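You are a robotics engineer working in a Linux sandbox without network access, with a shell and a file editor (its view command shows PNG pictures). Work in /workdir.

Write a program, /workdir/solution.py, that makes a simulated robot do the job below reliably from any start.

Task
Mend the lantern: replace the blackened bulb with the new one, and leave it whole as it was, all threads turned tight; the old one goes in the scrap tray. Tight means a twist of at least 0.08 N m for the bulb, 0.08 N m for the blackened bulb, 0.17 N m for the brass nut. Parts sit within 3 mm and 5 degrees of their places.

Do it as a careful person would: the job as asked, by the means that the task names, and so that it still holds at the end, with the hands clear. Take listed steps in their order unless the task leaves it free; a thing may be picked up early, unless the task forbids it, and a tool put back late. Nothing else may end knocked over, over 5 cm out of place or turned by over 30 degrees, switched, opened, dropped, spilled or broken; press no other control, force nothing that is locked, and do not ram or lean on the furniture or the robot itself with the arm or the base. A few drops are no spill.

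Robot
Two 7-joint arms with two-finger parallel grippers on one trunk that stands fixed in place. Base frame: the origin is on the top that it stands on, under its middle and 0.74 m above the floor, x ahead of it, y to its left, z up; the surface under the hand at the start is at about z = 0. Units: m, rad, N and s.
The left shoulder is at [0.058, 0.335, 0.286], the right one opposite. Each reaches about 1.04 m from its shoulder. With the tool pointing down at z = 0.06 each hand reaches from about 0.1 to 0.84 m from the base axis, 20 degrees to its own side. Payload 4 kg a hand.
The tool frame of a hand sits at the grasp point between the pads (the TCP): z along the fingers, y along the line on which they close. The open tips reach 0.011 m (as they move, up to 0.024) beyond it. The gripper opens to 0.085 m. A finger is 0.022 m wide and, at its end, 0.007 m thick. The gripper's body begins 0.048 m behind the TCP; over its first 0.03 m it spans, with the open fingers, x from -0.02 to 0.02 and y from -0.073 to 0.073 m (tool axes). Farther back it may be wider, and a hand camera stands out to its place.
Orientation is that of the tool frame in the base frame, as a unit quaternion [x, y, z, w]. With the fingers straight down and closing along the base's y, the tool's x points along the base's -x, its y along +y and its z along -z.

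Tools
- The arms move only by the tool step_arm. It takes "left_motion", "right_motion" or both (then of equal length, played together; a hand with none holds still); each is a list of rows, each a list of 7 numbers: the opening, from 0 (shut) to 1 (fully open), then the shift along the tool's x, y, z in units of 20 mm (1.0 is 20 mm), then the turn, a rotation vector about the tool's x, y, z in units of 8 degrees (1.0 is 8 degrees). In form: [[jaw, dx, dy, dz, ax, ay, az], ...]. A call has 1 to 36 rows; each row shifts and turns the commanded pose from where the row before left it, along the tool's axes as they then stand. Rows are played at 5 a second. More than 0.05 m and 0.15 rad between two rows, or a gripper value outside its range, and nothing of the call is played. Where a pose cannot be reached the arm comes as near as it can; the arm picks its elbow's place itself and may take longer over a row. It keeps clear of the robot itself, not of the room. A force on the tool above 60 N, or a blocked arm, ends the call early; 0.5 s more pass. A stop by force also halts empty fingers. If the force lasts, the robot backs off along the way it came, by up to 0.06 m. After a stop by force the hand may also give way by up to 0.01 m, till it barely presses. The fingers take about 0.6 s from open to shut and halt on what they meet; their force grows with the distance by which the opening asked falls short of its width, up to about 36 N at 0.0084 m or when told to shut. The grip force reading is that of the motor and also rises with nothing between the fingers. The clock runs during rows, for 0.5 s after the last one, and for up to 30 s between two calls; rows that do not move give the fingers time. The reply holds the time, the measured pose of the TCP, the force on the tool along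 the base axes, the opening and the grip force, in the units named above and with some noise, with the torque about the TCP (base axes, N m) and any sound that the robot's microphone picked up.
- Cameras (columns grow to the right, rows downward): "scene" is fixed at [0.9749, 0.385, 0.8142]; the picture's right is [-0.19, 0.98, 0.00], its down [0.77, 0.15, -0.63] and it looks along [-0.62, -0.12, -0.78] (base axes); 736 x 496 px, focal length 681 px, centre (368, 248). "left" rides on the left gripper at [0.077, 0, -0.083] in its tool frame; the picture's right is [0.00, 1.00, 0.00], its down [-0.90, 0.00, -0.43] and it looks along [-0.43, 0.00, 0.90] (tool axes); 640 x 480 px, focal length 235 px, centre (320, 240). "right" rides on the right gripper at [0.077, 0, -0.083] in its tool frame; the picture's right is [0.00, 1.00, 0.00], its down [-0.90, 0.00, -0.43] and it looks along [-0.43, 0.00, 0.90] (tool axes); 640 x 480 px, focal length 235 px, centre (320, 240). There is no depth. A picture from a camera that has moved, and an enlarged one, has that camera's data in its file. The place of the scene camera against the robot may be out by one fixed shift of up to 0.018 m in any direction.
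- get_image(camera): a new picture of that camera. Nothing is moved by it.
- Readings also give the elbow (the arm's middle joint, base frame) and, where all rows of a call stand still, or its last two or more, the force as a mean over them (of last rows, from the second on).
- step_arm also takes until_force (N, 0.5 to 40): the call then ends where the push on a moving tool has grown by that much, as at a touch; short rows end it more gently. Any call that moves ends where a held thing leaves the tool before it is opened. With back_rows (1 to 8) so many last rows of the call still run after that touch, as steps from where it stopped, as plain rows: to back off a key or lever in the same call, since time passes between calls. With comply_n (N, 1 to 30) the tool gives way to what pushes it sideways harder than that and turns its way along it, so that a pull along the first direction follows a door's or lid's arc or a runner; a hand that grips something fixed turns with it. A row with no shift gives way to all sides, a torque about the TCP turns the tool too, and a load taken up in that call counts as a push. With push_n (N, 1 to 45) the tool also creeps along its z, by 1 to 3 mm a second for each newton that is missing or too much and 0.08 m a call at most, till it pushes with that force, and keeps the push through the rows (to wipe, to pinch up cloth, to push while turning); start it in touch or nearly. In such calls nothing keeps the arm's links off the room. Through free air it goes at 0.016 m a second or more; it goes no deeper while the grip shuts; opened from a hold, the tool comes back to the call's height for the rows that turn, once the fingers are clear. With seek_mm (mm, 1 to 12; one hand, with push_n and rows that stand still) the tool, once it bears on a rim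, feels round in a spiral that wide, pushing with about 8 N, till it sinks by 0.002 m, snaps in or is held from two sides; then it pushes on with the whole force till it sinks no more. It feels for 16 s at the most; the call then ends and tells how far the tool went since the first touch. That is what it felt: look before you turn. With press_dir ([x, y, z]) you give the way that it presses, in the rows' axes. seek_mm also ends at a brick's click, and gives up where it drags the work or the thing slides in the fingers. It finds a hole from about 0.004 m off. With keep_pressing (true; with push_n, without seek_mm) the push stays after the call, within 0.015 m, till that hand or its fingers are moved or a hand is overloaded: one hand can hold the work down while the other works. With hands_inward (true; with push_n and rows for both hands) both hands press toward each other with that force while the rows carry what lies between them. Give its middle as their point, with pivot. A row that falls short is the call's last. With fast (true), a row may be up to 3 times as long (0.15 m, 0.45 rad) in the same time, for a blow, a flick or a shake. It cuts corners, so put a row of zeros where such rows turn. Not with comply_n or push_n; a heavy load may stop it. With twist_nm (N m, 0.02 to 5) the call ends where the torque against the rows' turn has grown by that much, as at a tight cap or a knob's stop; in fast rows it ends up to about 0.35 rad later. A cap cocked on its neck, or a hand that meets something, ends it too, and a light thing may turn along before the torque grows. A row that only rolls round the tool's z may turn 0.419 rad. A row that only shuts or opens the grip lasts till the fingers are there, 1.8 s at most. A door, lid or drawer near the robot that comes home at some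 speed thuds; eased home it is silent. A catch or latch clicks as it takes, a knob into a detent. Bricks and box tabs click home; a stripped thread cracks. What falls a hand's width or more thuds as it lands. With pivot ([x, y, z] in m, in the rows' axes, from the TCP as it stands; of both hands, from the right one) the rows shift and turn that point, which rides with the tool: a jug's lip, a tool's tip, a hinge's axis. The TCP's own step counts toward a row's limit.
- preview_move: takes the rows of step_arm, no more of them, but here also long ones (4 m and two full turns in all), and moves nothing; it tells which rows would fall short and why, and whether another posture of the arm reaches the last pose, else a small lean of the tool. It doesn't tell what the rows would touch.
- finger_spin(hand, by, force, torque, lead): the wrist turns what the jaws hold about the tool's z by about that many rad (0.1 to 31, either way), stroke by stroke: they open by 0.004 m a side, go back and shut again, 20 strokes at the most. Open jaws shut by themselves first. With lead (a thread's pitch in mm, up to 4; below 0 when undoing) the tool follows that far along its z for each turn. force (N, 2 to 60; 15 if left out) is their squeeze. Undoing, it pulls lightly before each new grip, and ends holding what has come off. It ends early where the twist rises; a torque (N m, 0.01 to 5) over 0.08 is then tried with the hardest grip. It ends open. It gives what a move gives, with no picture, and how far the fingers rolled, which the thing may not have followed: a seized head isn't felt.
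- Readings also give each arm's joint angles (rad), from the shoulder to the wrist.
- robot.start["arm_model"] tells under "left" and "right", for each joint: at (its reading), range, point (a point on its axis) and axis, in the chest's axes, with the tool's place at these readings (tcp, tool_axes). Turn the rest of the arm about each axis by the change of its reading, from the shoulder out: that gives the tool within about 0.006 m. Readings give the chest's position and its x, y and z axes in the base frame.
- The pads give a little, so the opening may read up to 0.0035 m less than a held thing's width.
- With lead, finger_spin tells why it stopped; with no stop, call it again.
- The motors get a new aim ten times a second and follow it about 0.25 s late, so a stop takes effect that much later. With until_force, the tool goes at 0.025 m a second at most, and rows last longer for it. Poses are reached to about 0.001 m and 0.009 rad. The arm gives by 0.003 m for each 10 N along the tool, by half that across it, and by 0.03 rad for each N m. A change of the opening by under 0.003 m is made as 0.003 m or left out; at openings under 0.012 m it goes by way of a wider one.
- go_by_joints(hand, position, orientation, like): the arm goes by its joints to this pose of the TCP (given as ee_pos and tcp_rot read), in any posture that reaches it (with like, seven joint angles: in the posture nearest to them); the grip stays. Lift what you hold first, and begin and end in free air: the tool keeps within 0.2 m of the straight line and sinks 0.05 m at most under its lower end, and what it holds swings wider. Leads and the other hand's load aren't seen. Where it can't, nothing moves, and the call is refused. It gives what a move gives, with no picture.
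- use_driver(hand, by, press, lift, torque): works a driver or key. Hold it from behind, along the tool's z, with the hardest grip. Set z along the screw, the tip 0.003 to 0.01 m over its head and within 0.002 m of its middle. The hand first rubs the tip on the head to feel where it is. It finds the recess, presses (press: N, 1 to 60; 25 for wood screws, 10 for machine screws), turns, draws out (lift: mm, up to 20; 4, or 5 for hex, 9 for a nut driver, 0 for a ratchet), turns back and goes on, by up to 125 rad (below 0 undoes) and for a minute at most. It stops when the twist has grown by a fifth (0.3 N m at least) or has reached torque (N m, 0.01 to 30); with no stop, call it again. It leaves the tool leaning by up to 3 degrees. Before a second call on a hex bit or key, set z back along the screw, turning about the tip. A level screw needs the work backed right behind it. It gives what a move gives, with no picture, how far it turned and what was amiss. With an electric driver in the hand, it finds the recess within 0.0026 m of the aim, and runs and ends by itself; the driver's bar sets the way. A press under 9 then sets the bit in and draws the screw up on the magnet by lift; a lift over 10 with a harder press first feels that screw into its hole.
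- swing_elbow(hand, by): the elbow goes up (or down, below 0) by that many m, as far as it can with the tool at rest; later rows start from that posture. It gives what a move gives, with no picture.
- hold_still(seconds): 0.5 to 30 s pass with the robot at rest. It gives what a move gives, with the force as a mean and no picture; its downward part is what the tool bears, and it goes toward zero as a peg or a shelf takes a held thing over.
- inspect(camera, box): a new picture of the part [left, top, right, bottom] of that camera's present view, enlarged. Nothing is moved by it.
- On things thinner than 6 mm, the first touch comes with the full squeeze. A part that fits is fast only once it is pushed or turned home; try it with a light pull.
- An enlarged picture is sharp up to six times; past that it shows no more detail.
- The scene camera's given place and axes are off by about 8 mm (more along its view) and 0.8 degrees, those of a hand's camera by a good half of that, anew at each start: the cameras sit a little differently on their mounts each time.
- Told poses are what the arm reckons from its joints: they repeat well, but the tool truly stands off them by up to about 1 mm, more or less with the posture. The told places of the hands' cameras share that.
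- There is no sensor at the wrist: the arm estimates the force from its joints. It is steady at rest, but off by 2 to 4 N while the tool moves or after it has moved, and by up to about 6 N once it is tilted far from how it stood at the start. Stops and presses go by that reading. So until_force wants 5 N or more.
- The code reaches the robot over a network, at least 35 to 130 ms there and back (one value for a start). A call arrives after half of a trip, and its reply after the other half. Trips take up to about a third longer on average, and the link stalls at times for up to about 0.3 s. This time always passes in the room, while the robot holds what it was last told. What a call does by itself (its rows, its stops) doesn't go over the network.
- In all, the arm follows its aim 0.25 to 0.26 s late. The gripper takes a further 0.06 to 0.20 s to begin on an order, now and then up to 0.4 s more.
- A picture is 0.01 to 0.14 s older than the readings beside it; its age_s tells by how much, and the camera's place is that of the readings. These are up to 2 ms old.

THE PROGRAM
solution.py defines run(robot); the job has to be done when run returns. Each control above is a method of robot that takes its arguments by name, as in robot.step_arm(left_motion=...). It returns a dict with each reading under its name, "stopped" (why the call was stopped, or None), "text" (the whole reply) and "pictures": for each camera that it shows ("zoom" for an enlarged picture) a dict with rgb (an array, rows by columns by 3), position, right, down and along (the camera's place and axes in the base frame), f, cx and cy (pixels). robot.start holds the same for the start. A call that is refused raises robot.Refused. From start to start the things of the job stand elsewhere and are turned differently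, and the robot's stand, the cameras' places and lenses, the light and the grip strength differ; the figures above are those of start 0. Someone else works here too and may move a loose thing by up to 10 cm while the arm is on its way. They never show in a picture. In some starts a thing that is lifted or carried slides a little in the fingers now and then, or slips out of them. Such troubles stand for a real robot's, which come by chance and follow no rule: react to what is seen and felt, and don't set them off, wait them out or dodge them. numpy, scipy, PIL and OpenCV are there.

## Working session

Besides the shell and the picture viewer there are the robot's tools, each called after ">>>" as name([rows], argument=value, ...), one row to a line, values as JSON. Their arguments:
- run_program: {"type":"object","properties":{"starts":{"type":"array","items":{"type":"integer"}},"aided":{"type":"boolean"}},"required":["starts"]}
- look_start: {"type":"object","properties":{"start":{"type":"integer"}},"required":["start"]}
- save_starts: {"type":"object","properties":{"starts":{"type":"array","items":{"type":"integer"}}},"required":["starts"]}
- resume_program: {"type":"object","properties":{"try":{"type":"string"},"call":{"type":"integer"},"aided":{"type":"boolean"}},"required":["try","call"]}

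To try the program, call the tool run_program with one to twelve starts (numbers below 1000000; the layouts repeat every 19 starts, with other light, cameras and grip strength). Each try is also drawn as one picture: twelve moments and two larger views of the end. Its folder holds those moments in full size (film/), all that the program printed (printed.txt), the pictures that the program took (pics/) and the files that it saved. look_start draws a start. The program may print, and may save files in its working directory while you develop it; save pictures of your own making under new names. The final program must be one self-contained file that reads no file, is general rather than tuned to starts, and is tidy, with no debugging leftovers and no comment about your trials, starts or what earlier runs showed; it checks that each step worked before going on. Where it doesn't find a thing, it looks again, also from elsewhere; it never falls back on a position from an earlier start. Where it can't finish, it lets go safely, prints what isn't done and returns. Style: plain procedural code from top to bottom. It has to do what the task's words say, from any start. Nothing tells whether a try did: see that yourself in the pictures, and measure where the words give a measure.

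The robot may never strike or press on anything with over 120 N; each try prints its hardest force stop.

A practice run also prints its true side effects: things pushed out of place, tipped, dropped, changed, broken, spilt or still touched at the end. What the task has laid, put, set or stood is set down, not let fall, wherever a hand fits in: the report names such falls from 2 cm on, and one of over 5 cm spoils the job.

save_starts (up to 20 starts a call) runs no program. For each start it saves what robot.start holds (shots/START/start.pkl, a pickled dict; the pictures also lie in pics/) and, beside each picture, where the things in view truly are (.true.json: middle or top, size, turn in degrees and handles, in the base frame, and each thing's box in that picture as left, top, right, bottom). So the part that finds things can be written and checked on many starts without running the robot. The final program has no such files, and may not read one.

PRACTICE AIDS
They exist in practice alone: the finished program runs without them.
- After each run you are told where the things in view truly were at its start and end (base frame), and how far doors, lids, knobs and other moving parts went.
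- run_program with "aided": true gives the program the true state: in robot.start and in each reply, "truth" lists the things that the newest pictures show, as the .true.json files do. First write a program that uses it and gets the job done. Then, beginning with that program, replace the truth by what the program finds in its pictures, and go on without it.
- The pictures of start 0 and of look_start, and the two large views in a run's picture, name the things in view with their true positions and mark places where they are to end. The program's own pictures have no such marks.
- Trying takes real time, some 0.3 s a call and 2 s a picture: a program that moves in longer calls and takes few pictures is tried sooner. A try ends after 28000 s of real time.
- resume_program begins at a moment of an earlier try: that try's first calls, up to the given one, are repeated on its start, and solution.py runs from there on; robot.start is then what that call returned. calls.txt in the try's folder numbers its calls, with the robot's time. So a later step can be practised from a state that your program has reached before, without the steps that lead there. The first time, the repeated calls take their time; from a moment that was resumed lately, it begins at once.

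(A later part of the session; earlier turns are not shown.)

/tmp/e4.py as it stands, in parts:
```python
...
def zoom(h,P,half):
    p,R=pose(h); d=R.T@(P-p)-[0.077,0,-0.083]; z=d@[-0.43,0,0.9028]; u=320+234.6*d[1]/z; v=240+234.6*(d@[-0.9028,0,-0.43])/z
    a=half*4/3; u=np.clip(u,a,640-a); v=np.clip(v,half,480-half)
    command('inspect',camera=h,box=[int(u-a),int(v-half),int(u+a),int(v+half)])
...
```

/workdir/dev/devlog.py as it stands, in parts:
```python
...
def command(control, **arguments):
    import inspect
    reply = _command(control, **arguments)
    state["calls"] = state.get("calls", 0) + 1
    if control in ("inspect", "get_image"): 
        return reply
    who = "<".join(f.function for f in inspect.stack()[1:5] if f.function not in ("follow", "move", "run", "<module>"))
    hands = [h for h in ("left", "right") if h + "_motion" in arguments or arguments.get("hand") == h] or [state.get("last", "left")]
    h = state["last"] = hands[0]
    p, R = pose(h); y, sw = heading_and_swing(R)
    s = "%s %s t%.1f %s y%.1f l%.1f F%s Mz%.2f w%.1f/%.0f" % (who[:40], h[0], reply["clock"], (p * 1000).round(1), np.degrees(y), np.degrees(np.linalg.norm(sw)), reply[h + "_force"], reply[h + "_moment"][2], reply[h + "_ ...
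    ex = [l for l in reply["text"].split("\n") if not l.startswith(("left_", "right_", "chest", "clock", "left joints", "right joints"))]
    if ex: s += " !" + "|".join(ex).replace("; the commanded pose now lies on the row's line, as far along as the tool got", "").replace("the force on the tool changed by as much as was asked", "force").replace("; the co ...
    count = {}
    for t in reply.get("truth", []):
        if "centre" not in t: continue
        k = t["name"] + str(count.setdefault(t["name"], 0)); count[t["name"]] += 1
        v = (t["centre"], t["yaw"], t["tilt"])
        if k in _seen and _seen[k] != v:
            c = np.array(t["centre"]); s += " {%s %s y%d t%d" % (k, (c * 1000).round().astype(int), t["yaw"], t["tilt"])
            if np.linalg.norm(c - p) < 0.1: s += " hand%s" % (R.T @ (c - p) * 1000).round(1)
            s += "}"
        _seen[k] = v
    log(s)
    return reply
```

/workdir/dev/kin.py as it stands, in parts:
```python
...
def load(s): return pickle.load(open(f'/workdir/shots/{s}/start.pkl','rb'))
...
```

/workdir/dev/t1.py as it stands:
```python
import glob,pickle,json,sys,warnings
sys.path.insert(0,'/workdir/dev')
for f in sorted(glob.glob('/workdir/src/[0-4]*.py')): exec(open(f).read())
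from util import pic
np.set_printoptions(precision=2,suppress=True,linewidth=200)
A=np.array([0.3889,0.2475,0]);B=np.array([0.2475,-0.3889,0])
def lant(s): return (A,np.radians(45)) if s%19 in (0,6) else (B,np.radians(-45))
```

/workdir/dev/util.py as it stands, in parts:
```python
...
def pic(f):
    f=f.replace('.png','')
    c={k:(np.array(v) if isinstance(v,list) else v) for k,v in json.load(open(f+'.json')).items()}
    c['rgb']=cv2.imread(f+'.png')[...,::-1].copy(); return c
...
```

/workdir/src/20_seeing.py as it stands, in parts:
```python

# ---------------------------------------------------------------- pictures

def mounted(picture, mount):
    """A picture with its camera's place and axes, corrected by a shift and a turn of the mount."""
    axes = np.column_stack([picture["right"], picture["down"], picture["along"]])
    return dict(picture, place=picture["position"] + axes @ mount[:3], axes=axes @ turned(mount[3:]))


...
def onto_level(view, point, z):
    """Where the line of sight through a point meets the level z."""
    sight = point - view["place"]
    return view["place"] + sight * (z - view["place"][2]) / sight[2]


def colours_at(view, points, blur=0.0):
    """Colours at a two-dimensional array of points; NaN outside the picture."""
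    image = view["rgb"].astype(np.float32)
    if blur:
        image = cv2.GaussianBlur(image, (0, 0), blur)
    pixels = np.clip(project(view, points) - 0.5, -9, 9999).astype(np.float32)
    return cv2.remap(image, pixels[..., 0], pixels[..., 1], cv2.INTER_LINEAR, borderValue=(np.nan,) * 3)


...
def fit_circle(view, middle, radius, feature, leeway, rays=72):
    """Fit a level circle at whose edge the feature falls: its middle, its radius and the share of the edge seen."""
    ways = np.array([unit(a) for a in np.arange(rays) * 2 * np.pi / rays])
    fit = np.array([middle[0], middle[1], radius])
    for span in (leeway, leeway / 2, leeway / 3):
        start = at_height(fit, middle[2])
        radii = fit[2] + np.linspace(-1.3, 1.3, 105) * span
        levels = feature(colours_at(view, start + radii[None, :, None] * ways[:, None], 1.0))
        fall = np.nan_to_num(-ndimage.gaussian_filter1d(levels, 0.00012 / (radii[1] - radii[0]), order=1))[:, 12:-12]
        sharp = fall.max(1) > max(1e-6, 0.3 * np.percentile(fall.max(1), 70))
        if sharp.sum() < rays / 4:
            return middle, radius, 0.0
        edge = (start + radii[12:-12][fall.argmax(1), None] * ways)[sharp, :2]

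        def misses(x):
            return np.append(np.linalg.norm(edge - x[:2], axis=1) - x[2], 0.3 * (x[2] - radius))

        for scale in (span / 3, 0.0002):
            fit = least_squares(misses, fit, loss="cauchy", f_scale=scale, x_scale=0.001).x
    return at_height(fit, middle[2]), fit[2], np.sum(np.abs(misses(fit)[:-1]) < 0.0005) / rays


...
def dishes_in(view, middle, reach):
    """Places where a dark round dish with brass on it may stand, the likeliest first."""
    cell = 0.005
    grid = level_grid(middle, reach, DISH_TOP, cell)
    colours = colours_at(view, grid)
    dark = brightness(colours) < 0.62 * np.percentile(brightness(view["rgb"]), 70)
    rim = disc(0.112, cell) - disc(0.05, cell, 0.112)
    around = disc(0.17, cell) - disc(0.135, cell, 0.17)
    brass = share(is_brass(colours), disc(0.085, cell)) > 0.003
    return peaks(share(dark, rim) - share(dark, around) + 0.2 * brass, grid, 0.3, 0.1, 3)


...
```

```bash
cd /workdir; mkdir -p old && cp -r src old/src_a && rm src/*.py
cat > src/00_sizes.py <<'E'
"""Mend the lantern: nuts, cage and globe off, bulb exchanged, everything back and tight."""
import cv2
import numpy as np
from scipy import ndimage
from scipy.optimize import least_squares
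from scipy.spatial.transform import Rotation

UP = np.array([0.0, 0.0, 1.0])
FULL_OPENING = 0.085
ROW_SHIFT, ROW_TURN = 0.02, np.radians(8)
MAP_CELL, MAP_REACH = 0.004, 1.4

# Sizes of the parts, and their heights over the table in the whole lantern.
DISH_RADIUS, DISH_TOP, DISH_FLOOR = 0.121, 0.068, 0.056
STUD_RADIUS = 0.066
NUT_RADIUS, NUT_TOP, NUT_THREAD, NUT_PITCH = 0.01237, 0.075, 0.0062, 0.001
TAB_THICKNESS, TAB_HOLE, KNOB_WIDTH = 0.003, 0.0035, 0.0215
GLOBE_RADIUS, GLOBE_SHOULDER = 0.029, 0.076
BULB_RADIUS, BULB_LENGTH, BULB_GLASS, BULB_PITCH = 0.0165, 0.079, 0.053, 0.0036
BULB_SEATED, BULB_LOOSE, SOCKET_TOP = 0.058, 0.070, 0.086
TRAY_TOP, TRAY_FLOOR = 0.03, 0.004
LEAFLET_LENGTH, LEAFLET_DEPTH, LEAFLET_TOP = 0.42, 0.2, 0.27

# How the parts are held: the tool's height over the part's foot, and the jaws' openings.
CAGE_HOLD, GLOBE_HOLD, BULB_HOLD = 0.137, 0.072, 0.068
NUT_LEAN, NUT_DEPTH, NUT_SWEEP = np.radians(15), 0.019, np.radians([17, 42])
NUT_CLEAR, NUT_ROLL, NUT_GRIP = 0.032, 0.028, 0.018
BULB_CLEAR, BULB_GRIP = 0.046, 0.026
GLOBE_CLEAR, GLOBE_GRIP = 0.08, 0.054

state = {}


class Trouble(Exception):
    """A step did not work."""


class Slipped(Trouble):
    """The fingers do not hold what they should."""


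E
cat > src/10_motion.py <<'E'
# ---------------------------------------------------------------- geometry

def unit(angle):
    return np.array([np.cos(angle), np.sin(angle), 0.0])


def heading_of(vector):
    return np.arctan2(vector[1], vector[0])


def wrap(angle):
    return (angle + np.pi) % (2 * np.pi) - np.pi


def at_height(point, z):
    return np.array([point[0], point[1], z])


def gap(a, b):
    return np.hypot(a[..., 0] - b[..., 0], a[..., 1] - b[..., 1])


def turned(vector):
    return Rotation.from_rotvec(vector).as_matrix()


def turn_of(matrix):
    return Rotation.from_matrix(matrix).as_rotvec()


def attitude(heading, lean=0.0):
    """Fingers down, the camera away from heading, the wrist leaning toward it."""
    return turned(heading * UP) @ np.diag([-1.0, 1.0, -1.0]) @ turned([0.0, lean, 0.0])


def heading_and_swing(axes):
    pivot = np.cross(-UP, axes[:, 2])
    sine = np.linalg.norm(pivot)
    swing = pivot / max(sine, 1e-9) * np.arctan2(sine, -axes[2, 2])
    return heading_of((turned(-swing) @ axes)[:, 1]) - np.pi / 2, swing


def circle(middle, radius, count=24):
    return np.array([middle + radius * unit(2 * np.pi * i / count) for i in range(count)])


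def lattice(low, high):
    sides = [np.linspace(a, b, 2 + int((b - a) / 0.012)) for a, b in zip(low, high)]
    return np.stack(np.meshgrid(*sides), -1).reshape(-1, 3)


def disc(radius, cell, size=None):
    steps = np.arange(-round((size or radius) / cell), round((size or radius) / cell) + 1) * cell
    return (np.hypot(*np.meshgrid(steps, steps)) <= radius).astype(np.float32)


# ---------------------------------------------------------------- moving

def command(control, **arguments):
    reply = getattr(state["robot"], control)(**arguments)
    state["now"].update(reply)
    return reply


def reading(hand, name):
    return np.array(state["now"][f"{hand}_{name}"])


def pose(hand):
    return reading(hand, "ee_pos"), Rotation.from_quat(reading(hand, "tcp_rot")).as_matrix()


def shoulder(hand):
    return np.array(state["robot"].start["arm_model"][hand]["point"][1]) + state["now"]["chest position"]


def rows_along(start, path, longest, widest=0.147):
    """Rows through (place, axes, opening) points, in whole steps of 0.1 mm and 1 mrad."""
    place, axes = start
    rows = []
    for goal, goal_axes, opening in path:
        count = max(np.linalg.norm(goal - place) / longest, np.linalg.norm(turn_of(axes.T @ goal_axes)) / widest)
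        for left in range(max(1, int(np.ceil(count))), 0, -1):
            shift = np.round(axes.T @ (goal - place) / left, 4)
            turn = np.round(turn_of(axes.T @ goal_axes) / left, 3)
            place, axes = place + axes @ shift, axes @ turned(turn)
            rows.append([float(x) for x in (opening / FULL_OPENING, *shift / ROW_SHIFT, *turn / ROW_TURN)])
    return rows


def follow(hand, path, start=None, longest=0.04, **options):
    """Play a path; true if it ended at the touch or twist that was asked for."""
    rows = rows_along(start or pose(hand), path, longest)
    state["opening"][hand] = path[-1][2]
    for first in range(0, len(rows), 36):
        reply = command("step_arm", **{f"{hand}_motion": rows[first:first + 36]}, **options)
        why = reply["stopped"] or ""
        if "left the tool" in why:
            raise Slipped(f"the {hand} hand lost what it held")
        if "out of reach" in reply["text"]:
            raise Trouble(f"the {hand} hand fell short of its path")
        if "asked" in why:
            return True
        if why:
            raise Trouble(why)
    return False


def move(hand, place, axes=None, opening=None, **options):
    axes = pose(hand)[1] if axes is None else axes
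    return follow(hand, [(place, axes, state["opening"][hand] if opening is None else opening)], **options)


def rise(hand, by, **options):
    return move(hand, pose(hand)[0] + by * UP, **options)


def set_opening(hand, opening):
    move(hand, *pose(hand), opening)
    return float(reading(hand, "gripper_width"))


def in_reach(hand, poses):
    rows = rows_along(pose(hand), [(*each, state["opening"][hand]) for each in poses], longest=9, widest=9)
    return "every row is in reach" in state["robot"].preview_move(**{f"{hand}_motion": rows})["text"]


def arm_spans(hand, place, axes):
    """Whether the wrist of this pose lies at a workable distance from the shoulder."""
    return 0.255 < np.linalg.norm(place - 0.31 * axes[:, 2] - shoulder(hand)) < 0.728


# ---------------------------------------------------------------- keeping clear

def tip_reach(opening):
    return np.sqrt(0.0572 ** 2 - (opening / 2 - 0.0057) ** 2) - 0.0335


def hand_points(opening):
    """Points that fill the fingers, their links, the camera and the wrist, in the tool's frame."""
    tip, pad = tip_reach(opening), opening / 2
    half = np.vstack([lattice(*box) for box in (
        ((-0.011, pad, tip - 0.01), (0.011, pad + 0.008, tip)),
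        ((-0.011, pad, tip - 0.044), (0.011, pad + 0.013, tip - 0.01)),
        ((-0.0135, 0, -0.04), (0.0135, pad + 0.031, tip - 0.044)),
        ((-0.0195, 0, -0.09), (0.0195, 0.06 + 0.155 * opening, -0.04)),
        ((-0.053, 0, -0.122), (0.098, 0.015, -0.084)),
        ((-0.0375, 0, -0.14), (0.0375, 0.0375, -0.103)),
        ((-0.05, 0, -0.36), (0.075, 0.05, -0.138)))])
    return np.vstack([half, half * [1, -1, 1]])


def map_cells(points):
    return np.round((np.asarray(points)[:, :2] + MAP_REACH) / MAP_CELL).astype(np.int32)


def height_map(margin, without=()):
    """How high things stand over each cell of the table, each widened by the margin."""
    heights = np.zeros((round(2 * MAP_REACH / MAP_CELL),) * 2, np.float32)
    slabs = [slab for name, thing in state["things"].items() if name not in without for slab in thing]
    for outline, top in sorted(slabs, key=lambda slab: slab[1]):
        cv2.fillConvexPoly(heights, cv2.convexHull(map_cells(outline)), float(top))
    return cv2.dilate(heights, disc(margin, MAP_CELL).astype(np.uint8))


def headroom(heights, points, place, axes):
    spots = place + points @ axes.T
    columns, rows = map_cells(spots).T
    return (spots[:, 2] - heights[rows, columns]).min()


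def crossings(hand, start, goal):
    """Ways from one pose to another: the wrist unwinding first, then round the other way."""
    (first, swing), (last, goal_swing) = heading_and_swing(start[1]), heading_and_swing(goal[1])
    bearing, goal_bearing = (heading_of(each[0] - shoulder(hand)) for each in (start, goal))
    roll = reading(hand, "joint angles")[6] * (1 if hand == "right" else -1)
    wound = roll + wrap(first - bearing - np.pi - roll)
    best = wrap(last - goal_bearing - np.pi) - wound + wrap(goal_bearing - bearing)
    for spin in (best, best - np.copysign(2 * np.pi, best)):
        count = max(gap(start[0], goal[0]) / 0.035, abs(spin) / 0.28, np.linalg.norm(goal_swing - swing) / 0.14)
        yield [(start[0] + s * (goal[0] - start[0]), turned(swing + s * (goal_swing - swing)) @ attitude(first + s * spin))
               for s in np.linspace(0, 1, 2 + min(int(count), 28))]


def try_travel(hand, place, axes, then=()):
    """Go up, over everything and down to a pose, if that and the poses after it are in reach."""
    heights = height_map(0.012, without=[hand])
    points = np.vstack([hand_points(state["opening"][hand]), *state["load"][hand]])
    for way in crossings(hand, pose(hand), (place, axes)):
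        least = ndimage.maximum_filter1d([p[2] + max(0, 0.018 - headroom(heights, points, p, a)) for p, a in way], 3)
        levels = np.minimum(np.maximum.accumulate(least), np.maximum.accumulate(least[::-1])[::-1])
        way = [(at_height(p, z), a) for (p, a), z in zip(way, levels)]
        if levels.max() < 0.5 and in_reach(hand, [*way, (place, axes), *then]):
            for leg in (way[:1], way[1:], [(place, axes)]):
                if len(leg) > 1 or np.linalg.norm(leg[0][0] - pose(hand)[0]) > 0.0015 or gap(leg[0][0], place) == 0:
                    follow(hand, [(*each, state["opening"][hand]) for each in leg])
            return True
    return False


def travel_to_any(hand, poses, above=0.0):
    """Travel to a height above the first of these poses that can be reached, and return that pose."""
    for place, axes in poses:
        if arm_spans(hand, place, axes) and try_travel(hand, place + above * UP, axes, [(place, axes)]):
            return place, axes
    raise Trouble(f"the {hand} hand finds no clear way")


def travel(hand, place, axes, above=0.0):
    travel_to_any(hand, [(place, axes)], above)


E
cat > src/20_pictures.py <<'E'
# ---------------------------------------------------------------- pictures

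def mounted(picture, mount):
    """A picture with its camera's place and axes, corrected by a shift and a turn of the mount."""
    axes = np.column_stack([picture["right"], picture["down"], picture["along"]])
    return dict(picture, place=picture["position"] + axes @ mount[:3], axes=axes @ turned(mount[3:]))


def project(view, points):
    local = (np.asarray(points) - view["place"]) @ view["axes"]
    return view["f"] * local[..., :2] / np.maximum(local[..., 2:], 1e-4) + [view["cx"], view["cy"]]


def onto_level(view, point, z):
    """Where the line of sight through a point meets the level z."""
    sight = point - view["place"]
    return view["place"] + sight * (z - view["place"][2]) / sight[2]


def hand_camera(hand):
    """The hand's camera as it stands now, without a new picture."""
    start = state["robot"].start
    first, (place, axes) = mounted(start["pictures"][hand], state["mount"][hand]), pose(hand)
    since = axes @ Rotation.from_quat(start[f"{hand}_tcp_rot"]).as_matrix().T
    return dict(first, place=place + since @ (first["place"] - start[f"{hand}_ee_pos"]), axes=since @ first["axes"])


def look(hand, middle=None, reach=None):
    """A new picture from the hand, enlarged to what lies within reach of middle."""
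    if middle is None:
        return mounted(command("get_image", camera=hand)["pictures"][hand], state["mount"][hand])
    camera = hand_camera(hand)
    size = np.array(camera["rgb"].shape[1::-1])
    pixels = project(camera, circle(middle, reach))
    half = size * np.clip((np.ptp(pixels, axis=0) / size).max(), 1 / 6, 1) / 2
    centre = np.clip((pixels.min(0) + pixels.max(0)) / 2, half, size - half)
    box = [int(round(x)) for x in (*(centre - half), *(centre + half))]
    return mounted(command("inspect", camera=hand, box=box)["pictures"]["zoom"], state["mount"][hand])


def colours_at(view, points, blur=0.0):
    """Colours at a two-dimensional array of points; NaN outside the picture."""
    image = view["rgb"].astype(np.float32)
    if blur:
        image = cv2.GaussianBlur(image, (0, 0), blur)
    pixels = np.clip(project(view, points) - 0.5, -9, 9999).astype(np.float32)
    return cv2.remap(image, pixels[..., 0], pixels[..., 1], cv2.INTER_LINEAR, borderValue=(np.nan,) * 3)


def level_grid(middle, reach, z, cell):
    steps = np.arange(-round(reach / cell), round(reach / cell) + 1) * cell
    x, y = np.meshgrid(middle[0] + steps, middle[1] + steps)
    return np.stack([x, y, np.full_like(x, z)], -1)


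def share(values, kernel):
    """For each cell, the mean of the values under the kernel."""
    return cv2.filter2D(values.astype(np.float32), -1, kernel / kernel.sum(), borderType=cv2.BORDER_CONSTANT)


def peaks(score, grid, least, apart, most):
    score, found = np.nan_to_num(score), []
    while len(found) < most and score.max() > least:
        found.append(grid.reshape(-1, 3)[score.argmax()])
        score[gap(grid, found[-1]) < apart] = -np.inf
    return found


def patches(mask, grid, least):
    """The points of each connected patch of at least this area, the largest first."""
    labels, count = ndimage.label(mask)
    areas = np.bincount(labels.ravel())[1:] * gap(grid[0, 0], grid[0, 1]) ** 2
    return [grid[labels == i + 1] for i in np.argsort(-areas) if areas[i] > least]


def brightness(colours):
    return colours.mean(-1)


def yellowness(colours):
    return colours[..., :2].mean(-1) - colours[..., 2]


def warmth(colours):
    return (colours[..., 0] - colours[..., 2]) / (brightness(colours) + 1e-3)


def is_brass(colours):
    red, green, blue = np.moveaxis(colours, -1, 0)
    return (blue < 0.62 * green) & (green > 0.62 * red) & (yellowness(colours) > 35)


def against_table(view, grid, blur=0.0):
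    """Colours on a grid, as multiples of the colour of the table round its middle."""
    colours = colours_at(view, grid, blur)
    near = colours[(gap(grid, grid.mean((0, 1))) < 0.35) & (np.abs(warmth(colours)) < 0.25)]
    if len(near) == 0:
        return colours * np.nan
    return colours / np.median(near[brightness(near) > 0.6 * np.percentile(brightness(near), 85)], axis=0)


def fit_circle(view, middle, radius, feature, leeway, rays=72):
    """Fit a level circle at whose edge the feature falls: its middle, its radius and the share of the edge seen."""
    ways = circle(np.zeros(3), 1.0, rays)
    fit = np.array([middle[0], middle[1], radius])
    for span in (leeway, leeway / 2, leeway / 3):
        start = at_height(fit, middle[2])
        radii = fit[2] + np.linspace(-1.3, 1.3, 105) * span
        levels = feature(colours_at(view, start + radii[None, :, None] * ways[:, None], 1.0))
        fall = np.nan_to_num(-ndimage.gaussian_filter1d(levels, 0.00012 / (radii[1] - radii[0]), order=1))[:, 12:-12]
        sharp = fall.max(1) > max(1e-6, 0.3 * np.percentile(fall.max(1), 70))
        if sharp.sum() < rays / 4:
            return middle, radius, 0.0
        edge = (start + radii[12:-12][fall.argmax(1), None] * ways)[sharp]

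        def misses(x):
            return np.append(gap(edge, x) - x[2], 0.3 * (x[2] - radius))

        for scale in (span / 3, 0.0002):
            fit = least_squares(misses, fit, loss="cauchy", f_scale=scale, x_scale=0.001).x
    return at_height(fit, middle[2]), fit[2], np.sum(np.abs(misses(fit)[:-1]) < 0.0005) / rays


E
cat > src/30_finders.py <<'E'
# ---------------------------------------------------------------- finding things in a picture

def dishes_in(view, middle, reach):
    """Places where a dark round dish with brass on it may stand, the likeliest first."""
    cell = 0.005
    grid = level_grid(middle, reach, DISH_TOP, cell)
    colours = colours_at(view, grid)
    dark = brightness(colours) < 0.62 * np.percentile(brightness(view["rgb"]), 70)
    rim = disc(0.112, cell) - disc(0.05, cell, 0.112)
    around = disc(0.17, cell) - disc(0.135, cell, 0.17)
    brass = share(is_brass(colours), disc(0.085, cell)) > 0.003
    return peaks(share(dark, rim) - share(dark, around) + 0.2 * brass, grid, 0.3, 0.1, 3)


def nuts_in(view, middle, reach):
    """Middle and radius of each nut's top face as it shows at the level of middle, the nearest first."""
    cell = 0.001
    grid = level_grid(middle, reach + 0.02, middle[2], cell)
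    colours = colours_at(view, grid, 0.7)
    brass = is_brass(colours)
    if not brass.any():
        return []
    face = np.where(brass, np.minimum(1, yellowness(colours) / np.percentile(yellowness(colours)[brass], 40)), 0)
    score = share(face, disc(0.012, cell) - disc(0.004, cell, 0.012)) - share(face, disc(0.02, cell) - disc(0.014, cell, 0.02))
    fits = [fit_circle(view, place, NUT_RADIUS, yellowness, 0.003) for place in peaks(score, grid, 0.4, 0.02, 4)]
    return sorted(((place, radius) for place, radius, seen in fits
                   if seen > 0.5 and abs(radius / NUT_RADIUS - 1) < 0.2 and gap(place, middle) < reach),
                  key=lambda fit: gap(fit[0], middle))


def solve_mount(sightings, nuts):
    """The camera's mount and the nuts' places that best explain where the nuts were sighted, and the misfit."""
    def misses(x):
        tops = [at_height(x[6 + 2 * i:], NUT_TOP) for i in (0, 1)]
        errors = [(project(mounted(picture, x[:6]), tops[i]) - pixel) / picture["f"]
                  * np.linalg.norm(tops[i] - picture["position"]) / 0.0004 for picture, i, pixel in sightings]
        return np.concatenate(errors + [x[:3] / 0.004, x[3:6] / 0.006, [(gap(*tops) - 2 * STUD_RADIUS) / 0.0002]])

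    x = least_squares(misses, np.r_[np.zeros(6), nuts[0][:2], nuts[1][:2]], loss="soft_l1", f_scale=2, x_scale=0.001).x
    return x[:6], [at_height(x[6:], NUT_TOP), at_height(x[8:], NUT_TOP)], np.median(np.abs(misses(x))) * 0.0004


def bare_table_in(view, grid):
    colours = against_table(view, grid, 1.0)
    level = brightness(colours)
    smooth = np.hypot(*np.gradient(level)) < 0.035
    return smooth & (level > 0.75) & (level < 1.25) & (np.abs(warmth(colours)) < 0.045)


def coloured_things_in(view, middle, reach):
    """Outlines of the red and the wooden things."""
    grid = level_grid(middle, reach, TRAY_TOP, 0.002)
    warm = cv2.morphologyEx((warmth(against_table(view, grid)) > 0.3).astype(np.uint8), cv2.MORPH_OPEN, np.ones((5, 5)))
    return patches(warm, grid, 0.002)


def tray_in(view, middle, reach):
    """The corners of the red tray's rim, if all of it shows."""
    grid = level_grid(middle, reach, TRAY_TOP, 0.002)
    colours = against_table(view, grid)
    red = (colours[..., 0] > 1.7 * colours[..., 1]) & (colours[..., 0] > 0.25)
    for patch in patches(red, grid, 0.012):
        frame = cv2.minAreaRect(patch[:, :2].astype(np.float32))
        if np.abs(np.sort(frame[1]) - [0.12, 0.16]).max() < 0.02:
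            return np.array([at_height(corner, TRAY_TOP) for corner in cv2.boxPoints(frame)], float)
    return None


def leaflet_in(views, lantern):
    """The leaning leaflet as a flight of slabs, from the edge that it stands on."""
    grid = level_grid(lantern, 0.45, 0.0, 0.003)
    paper = np.zeros(grid.shape[:2], np.uint8)
    for view in views:
        colours = against_table(view, grid, 0.7)
        tint = np.nan_to_num(warmth(colours))
        seen = (tint > 0.04) & (tint < 0.16) & (brightness(colours) > 0.85) & (gap(grid, lantern) < 0.45)
        paper |= cv2.morphologyEx(seen.astype(np.uint8), cv2.MORPH_OPEN, np.ones((3, 3)))
    for patch in patches(cv2.morphologyEx(paper, cv2.MORPH_CLOSE, np.ones((7, 7))), grid, 0.01)[:1]:
        hull = cv2.approxPolyDP(cv2.convexHull(patch[:, :2].astype(np.float32)), 0.006, True)[:, 0]
        corners = [at_height(corner, 0.0) for corner in hull]
        edges = [(a, b) for a, b in zip(corners, corners[1:] + corners[:1]) if np.cross(b - a, lantern - a)[2] < 0]
        if edges:
            a, b = max(edges, key=lambda edge: gap(*edge))
            along = (b - a) / gap(a, b)
            spare, back = max(0.01, LEAFLET_LENGTH - gap(a, b)), np.cross(UP, along)
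            return [([end + depth * back for end in (a - spare * along, b + spare * along)
                      for depth in (step * LEAFLET_DEPTH / 10, LEAFLET_DEPTH + 0.02)], (step + 1) * LEAFLET_TOP / 10)
                    for step in range(10)]
    return []


def white_things_in(view, middle, reach):
    """Places where something white and as small as the bulb's glass lies, the likeliest first."""
    cell = 0.002
    grid = level_grid(middle, reach + 0.05, BULB_RADIUS, cell)
    white = np.nan_to_num(against_table(view, grid).min(-1), nan=1.0)
    score = share(white, disc(0.011, cell)) - np.maximum(1, share(np.maximum(white, 1), disc(0.046, cell) - disc(0.036, cell, 0.046)))
    return peaks(score * (gap(grid, middle) < reach), grid, 0.08, 0.05, 4)


def bulb_in(view, middle):
    """The middle of the lying bulb's glass and the heading from its base to its tip."""
    cell = 0.0005
    grid = level_grid(middle, 0.075, middle[2], cell)
    white = np.nan_to_num(against_table(view, grid, 1.0).min(-1))
    level = (1 + np.median(white[gap(grid, middle) < 0.008])) / 2
    glass = cv2.morphologyEx((white > level).astype(np.uint8), cv2.MORPH_OPEN, disc(0.007, cell).astype(np.uint8))
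    for patch in patches(glass, grid, 0.0006):
        centre = patch.mean(0)
        spreads, ways = np.linalg.eigh(np.cov(patch[:, :2].T))
        way = at_height(ways[:, 1], 0.0)
        if level < 1.04 or gap(centre, middle) > 0.02 or not 0.036 < np.ptp(patch @ way) < 0.07 or spreads[0] > 0.011 ** 2:
            continue
        steps, sides = np.arange(0.03, 0.046, 0.0003), np.linspace(-0.006, 0.006, 9)[:, None, None] * np.cross(UP, way)
        ribs = [np.nanmedian(np.abs(np.diff(brightness(colours_at(view, centre + steps[:, None] * end + sides, 1.0)).mean(0))))
                for end in (way, -way)]
        return centre, heading_of(way if ribs[0] < ribs[1] else -way)
    return None


E
cat > /tmp/t.py <<'E'
exec(open('/workdir/dev/t1.py').read())
ims=[]
for d in sorted(glob.glob('/workdir/runs/011_start*')):
    s=int(d.split('start')[1]); C,al=lant(s); fs=sorted(f for f in glob.glob(d+'/pics/*.png') if 'zoom' not in f and '000_' not in f)[:3]
    vs=[mounted(pic(f),np.zeros(6)) for f in fs]; vs=[vs[2],vs[0]]
    T={t['name']:t for t in json.load(open('/workdir/shots/%d/pics/000_scene.true.json'%(s%19)))['things'] if 'centre' in t}
    grid=level_grid(C,0.65,0,0.004); free=np.zeros(grid.shape[:2],bool)
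    for v in vs: free|=bare_table_in(v,grid)
    im=np.dstack([free*160]*3).astype('u1').copy()
    px=lambda P:np.round((np.asarray(P)[...,:2]-C[:2]+0.648)/0.004).astype(np.int32)
    L=leaflet_in(vs,C)
    if L: cv2.polylines(im,[cv2.convexHull(px(L[0][0]))],True,(0,255,255),1)
    lf=T['leaflet']; a=np.radians(lf['yaw']); cs=[np.array(lf['centre'])+i*.21*unit(a)+j*.0965*unit(a+np.pi/2) for i,j in((1,1),(1,-1),(-1,-1),(-1,1))]
    cv2.polylines(im,[px(cs)],True,(255,0,255),1)
    tr=tray_in(vs[1],C,0.5)
    if tr is not None: cv2.polylines(im,[px(tr)],True,(255,0,0),1)
    for p in coloured_things_in(vs[1],C,0.5): cv2.polylines(im,[cv2.convexHull(px(p))],True,(255,160,0),1)
    W=white_things_in(vs[1],C,0.55)
    for i,w in enumerate(W): cv2.circle(im,tuple(map(int,px(w))),5,(0,255,0) if i==0 else (0,0,255),1)
    zs=sorted(glob.glob(d+'/pics/*zoom.png')); z=mounted(pic(zs[5]),np.zeros(6)); B=np.array(T['bulb']['centre'])
    w=white_things_in(z,B,0.03); b=bulb_in(z,w[0]) if w else None
    print(s,'tray',None if tr is None else (tr.mean(0)-T['scrap tray']['centre'])[:2]*1000,'white',[int(gap(w,B)*1000) for w in W],'bulb',b and (((b[0]-B)@unit(b[1])*1000).round(1),((b[0]-B)@unit(b[1]+np.pi/2)*1000).round(1),np.degrees(b[1]).round(),T['bulb']['yaw']))
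    ims.append(im[::-1])
cv2.imwrite('/tmp/m.png',np.vstack([np.hstack(ims[i:i+4]) for i in (0,4,8)])[...,::-1])
E
python3 /tmp/t.py
```

```text
20 tray [0.51 1.44] white [3, 525, 442, 659] bulb (np.float64(15.4), np.float64(2.3), np.float64(-154.0), -67.0)
22 tray [ 3.26 -5.48] white [4] bulb (np.float64(15.5), np.float64(-3.2), np.float64(136.0), -134.0)
23 tray [-4.1  -2.87] white [4] bulb (np.float64(11.5), np.float64(-1.5), np.float64(-93.0), -6.0)
25 tray [ 4.09 -4.53] white [12, 487, 645, 424] bulb (np.float64(10.4), np.float64(1.1), np.float64(-10.0), -99.0)
26 tray None white [] bulb (np.float64(12.9), np.float64(0.8), np.float64(-12.0), 74.0)
28 tray [-8.22 -4.41] white [5, 428] bulb (np.float64(7.4), np.float64(-0.0), np.float64(55.0), -37.0)
29 tray [-0.43 -2.31] white [9, 482, 462, 530] bulb (np.float64(9.0), np.float64(-0.3), np.float64(14.0), -66.0)
30 tray [-0.86 -7.79] white [7, 319, 423, 581] bulb (np.float64(11.7), np.float64(-2.1), np.float64(-161.0), -70.0)
31 tray [-5.52  0.37] white [9] bulb (np.float64(8.8), np.float64(-4.3), np.float64(-5.0), -94.0)
34 tray [ 4.5 -4.5] white [9] bulb (np.float64(6.2), np.float64(5.7), np.float64(-95.0), -179.0)
35 tray [-2.08  0.51] white [7, 372, 425, 526] bulb (np.float64(14.0), np.float64(4.1), np.float64(151.0), -124.0)
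37 tray [-4.01 -8.61] white [12] bulb (np.float64(9.4), np.float64(4.0), np.float64(-100.0), -104.0)
```

View /tmp/m.png

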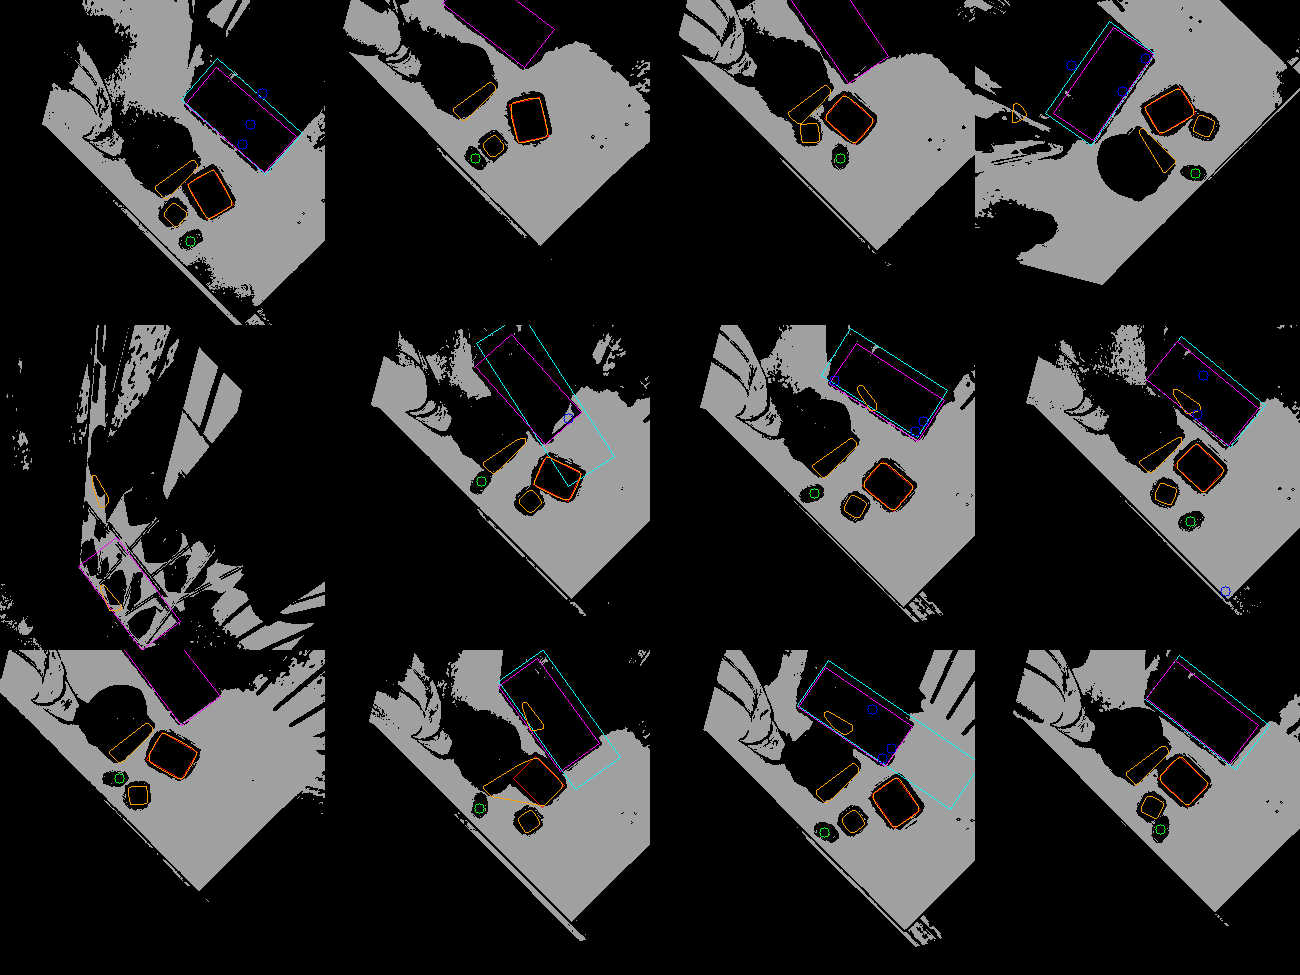

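```bash
cd /workdir; ls runs/011_start26/pics | grep png | head -9 | tr '\n' ' '; cat > /tmp/t2.py <<'E'
exec(open('/workdir/dev/t1.py').read())
ims=[]
for d in sorted(glob.glob('/workdir/runs/011_start*')):
    s=int(d.split('start')[1]); C,al=lant(s); fs=sorted(f for f in glob.glob(d+'/pics/*.png') if 'zoom' not in f and '000_' not in f)[:3]
    v=mounted(pic(fs[1]),np.zeros(6))
    grid=level_grid(C+0.1*unit(al+1),0.45,0,0.003); c=against_table(v,grid,0.7)
    im=np.nan_to_num(np.clip(128+ (c-brightness(c)[...,None])*1200+ (brightness(c)[...,None]-1)*120,0,255)).astype('u1')
    ims.append(im[::-1])
cv2.imwrite('/tmp/m.png',np.vstack([np.hstack(ims[i:i+4]) for i in (0,4,8)])[...,::-1])
E
python3 /tmp/t2.py
```

```text
000_left.png 000_right.png 000_scene.png 006_right.png 009_right.png 013_right.png 014_zoom.png 017_zoom.png 021_zoom.png 
```

View /tmp/m.png

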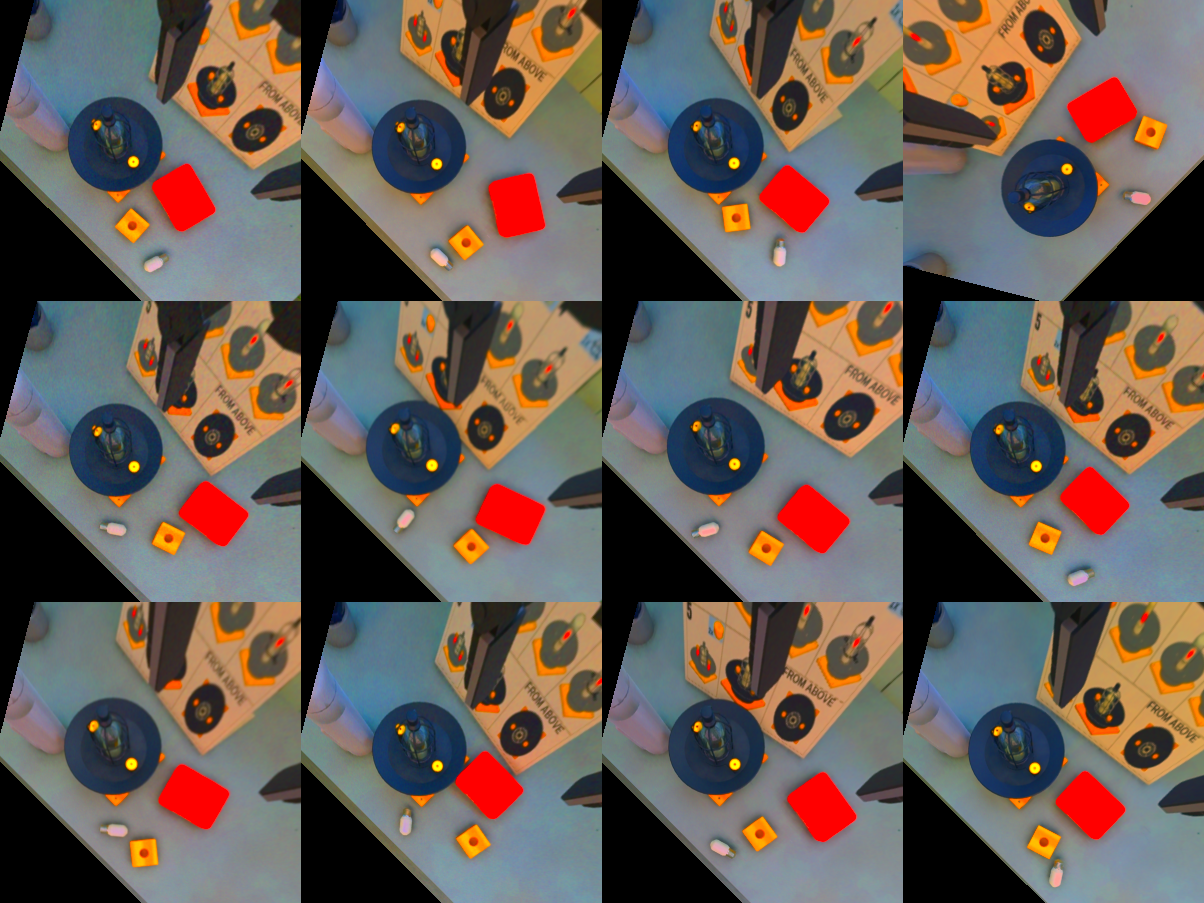

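```bash
cd /workdir; cat > /tmp/t2.py <<'E'
exec(open('/workdir/dev/t1.py').read())
for d in sorted(glob.glob('/workdir/runs/011_start*')):
    s=int(d.split('start')[1]); C,al=lant(s); fs=sorted(f for f in glob.glob(d+'/pics/*.png') if 'zoom' not in f and '000_' not in f)[:3]
    T={t['name']:t for t in json.load(open('/workdir/shots/%d/pics/000_scene.true.json'%(s%19)))['things'] if 'centre' in t}
    lf=T['leaflet']; a=np.radians(lf['yaw']); 
    out=[]
    for f in (fs[0],fs[2]):
        v=mounted(pic(f),np.zeros(6))
        tab=colours_at(v,level_grid(C+0.46*unit(al)-0.05*unit(al+np.pi/2),0.06,0,0.003),1).reshape(-1,3); tc=np.nanmedian(tab,0)
        n=unit(a+np.pi/2); n*=np.sign(n@(np.array(lf['centre'])-C))
        P=at_height(lf['centre'],0)-n*0.085+np.linspace(-.2,.2,80)[None,:,None]*unit(a)
        c=colours_at(v,P,1)[0]/tc; c=c[brightness(c)>0.6]
        fl=np.nanmedian(colours_at(v,level_grid(C+0.7*unit(al),0.03,0,0.003),1).reshape(-1,3),0)/tc
        out.append('tab %s w%.2f | leaf b%.2f w%s | floor b%.2f w%.2f'%(tc.round(),warmth(tc),np.median(brightness(c)),np.percentile(warmth(c),[20,80]),brightness(fl),warmth(fl)))
    print(s,' || '.join(out))
E
python3 /tmp/t2.py 2>&1 | grep -v Warn
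```

```text
  fl=np.nanmedian(colours_at(v,level_grid(C+0.7*unit(al),0.03,0,0.003),1).reshape(-1,3),0)/tc
20 tab [170. 175. 171.] w-0.01 | leaf b0.91 w[0.08 0.09] | floor b0.52 w0.05 || tab [163. 168. 165.] w-0.01 | leaf b0.94 w[0.09 0.09] | floor bnan wnan
22 tab [168. 171. 167.] w0.00 | leaf b0.89 w[0.1  0.11] | floor b0.77 w0.01 || tab [161. 165. 161.] w-0.00 | leaf b0.92 w[0.11 0.12] | floor bnan wnan
23 tab [174. 182. 179.] w-0.03 | leaf b0.92 w[0.07 0.1 ] | floor b0.57 w0.04 || tab [163. 170. 168.] w-0.03 | leaf b0.88 w[0.07 0.11] | floor bnan wnan
25 tab [197. 209. 209.] w-0.06 | leaf b0.98 w[0.11 0.12] | floor b0.85 w0.02 || tab [198. 210. 210.] w-0.06 | leaf b0.97 w[0.11 0.12] | floor bnan wnan
26 tab [159. 165. 165.] w-0.03 | leaf b1.00 w[0.07 0.09] | floor b0.53 w0.04 || tab [180. 187. 186.] w-0.04 | leaf b0.97 w[0.07 0.09] | floor bnan wnan
28 tab [155. 168. 168.] w-0.08 | leaf b0.93 w[0.07 0.12] | floor b0.49 w0.04 || tab [146. 159. 159.] w-0.08 | leaf b0.91 w[0.07 0.12] | floor bnan wnan
29 tab [182. 195. 197.] w-0.08 | leaf b0.94 w[0.07 0.08] | floor b1.00 w-0.00 || tab [174. 187. 189.] w-0.08 | leaf b1.01 w[0.08 0.09] | floor bnan wnan
30 tab [180. 188. 185.] w-0.03 | leaf b0.96 w[0.09 0.13] | floor b0.86 w0.00 || tab [177. 185. 182.] w-0.03 | leaf b0.94 w[0.09 0.12] | floor bnan wnan
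31 tab [170. 168. 159.] w0.06 | leaf b0.91 w[0.07 0.08] | floor b0.66 w0.01 || tab [172. 169. 161.] w0.06 | leaf b0.93 w[0.07 0.08] | floor bnan wnan
34 tab [189. 196. 189.] w-0.00 | leaf b0.89 w[0.07 0.13] | floor b0.68 w0.02 || tab [182. 189. 183.] w-0.00 | leaf b0.90 w[0.08 0.12] | floor bnan wnan
35 tab [188. 192. 188.] w-0.00 | leaf b0.87 w[0.07 0.09] | floor b0.83 w0.01 || tab [207. 212. 207.] w-0.00 | leaf b0.83 w[0.07 0.09] | floor bnan wnan
37 tab [185. 198. 201.] w-0.08 | leaf b0.96 w[0.09 0.12] | floor b1.02 w0.00 || tab [192. 205. 208.] w-0.08 | leaf b0.98 w[0.1  0.12] | floor bnan wnan
```

```bash
cd /workdir; sed -i "s/B=np.array(T\['bulb'\]\['centre'\])/Bb=np.array(T['bulb']['centre'])/; s/white_things_in(z,B,/white_things_in(z,Bb,/; s/gap(w,B)/gap(w,Bb)/; s/b\[0\]-B)/b[0]-Bb)/g" /tmp/t.py; sed -i 's/(tint < 0.16) & (brightness(colours) > 0.85)/(tint < 0.2) \& (brightness(colours) > 0.7)/; s/(tint > 0.04)/(tint > 0.05)/; s/np.abs(warmth(colours)) < 0.045/np.abs(warmth(colours)) < 0.06/' src/30_finders.py; python3 /tmp/t.py | cut -c1-70
```

```text
20 tray [0.51 1.44] white [3, 525, 442, 659] bulb (np.float64(15.4), n
22 tray [ 3.38 -5.45] white [3, 140, 66, 820] bulb (np.float64(15.5), 
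23 tray [-4.14 -2.99] white [3, 163, 341, 206] bulb (np.float64(11.5),
25 tray [ 4.09 -4.53] white [12, 487, 645, 424] bulb (np.float64(10.4)
26 tray [-2.81 -6.2 ] white [13, 356, 537, 353] bulb (np.float64(12.9)
28 tray [-8.27 -4.54] white [5, 429, 693, 627] bulb (np.float64(7.4), 
29 tray [-0.47 -2.26] white [6, 602, 481, 726] bulb (np.float64(9.0), 
30 tray [-0.77 -7.47] white [9, 736, 566, 421] bulb (np.float64(11.7),
31 tray [-5.55  0.27] white [7, 579, 365, 724] bulb (np.float64(8.8), 
34 tray [ 5.35 -4.54] white [9, 384, 566, 295] bulb (np.float64(6.2), 
35 tray [-2.03  0.44] white [7, 372, 644, 745] bulb (np.float64(14.0),
37 tray [-4.01 -8.75] white [11, 385, 397, 470] bulb (np.float64(9.4),
```

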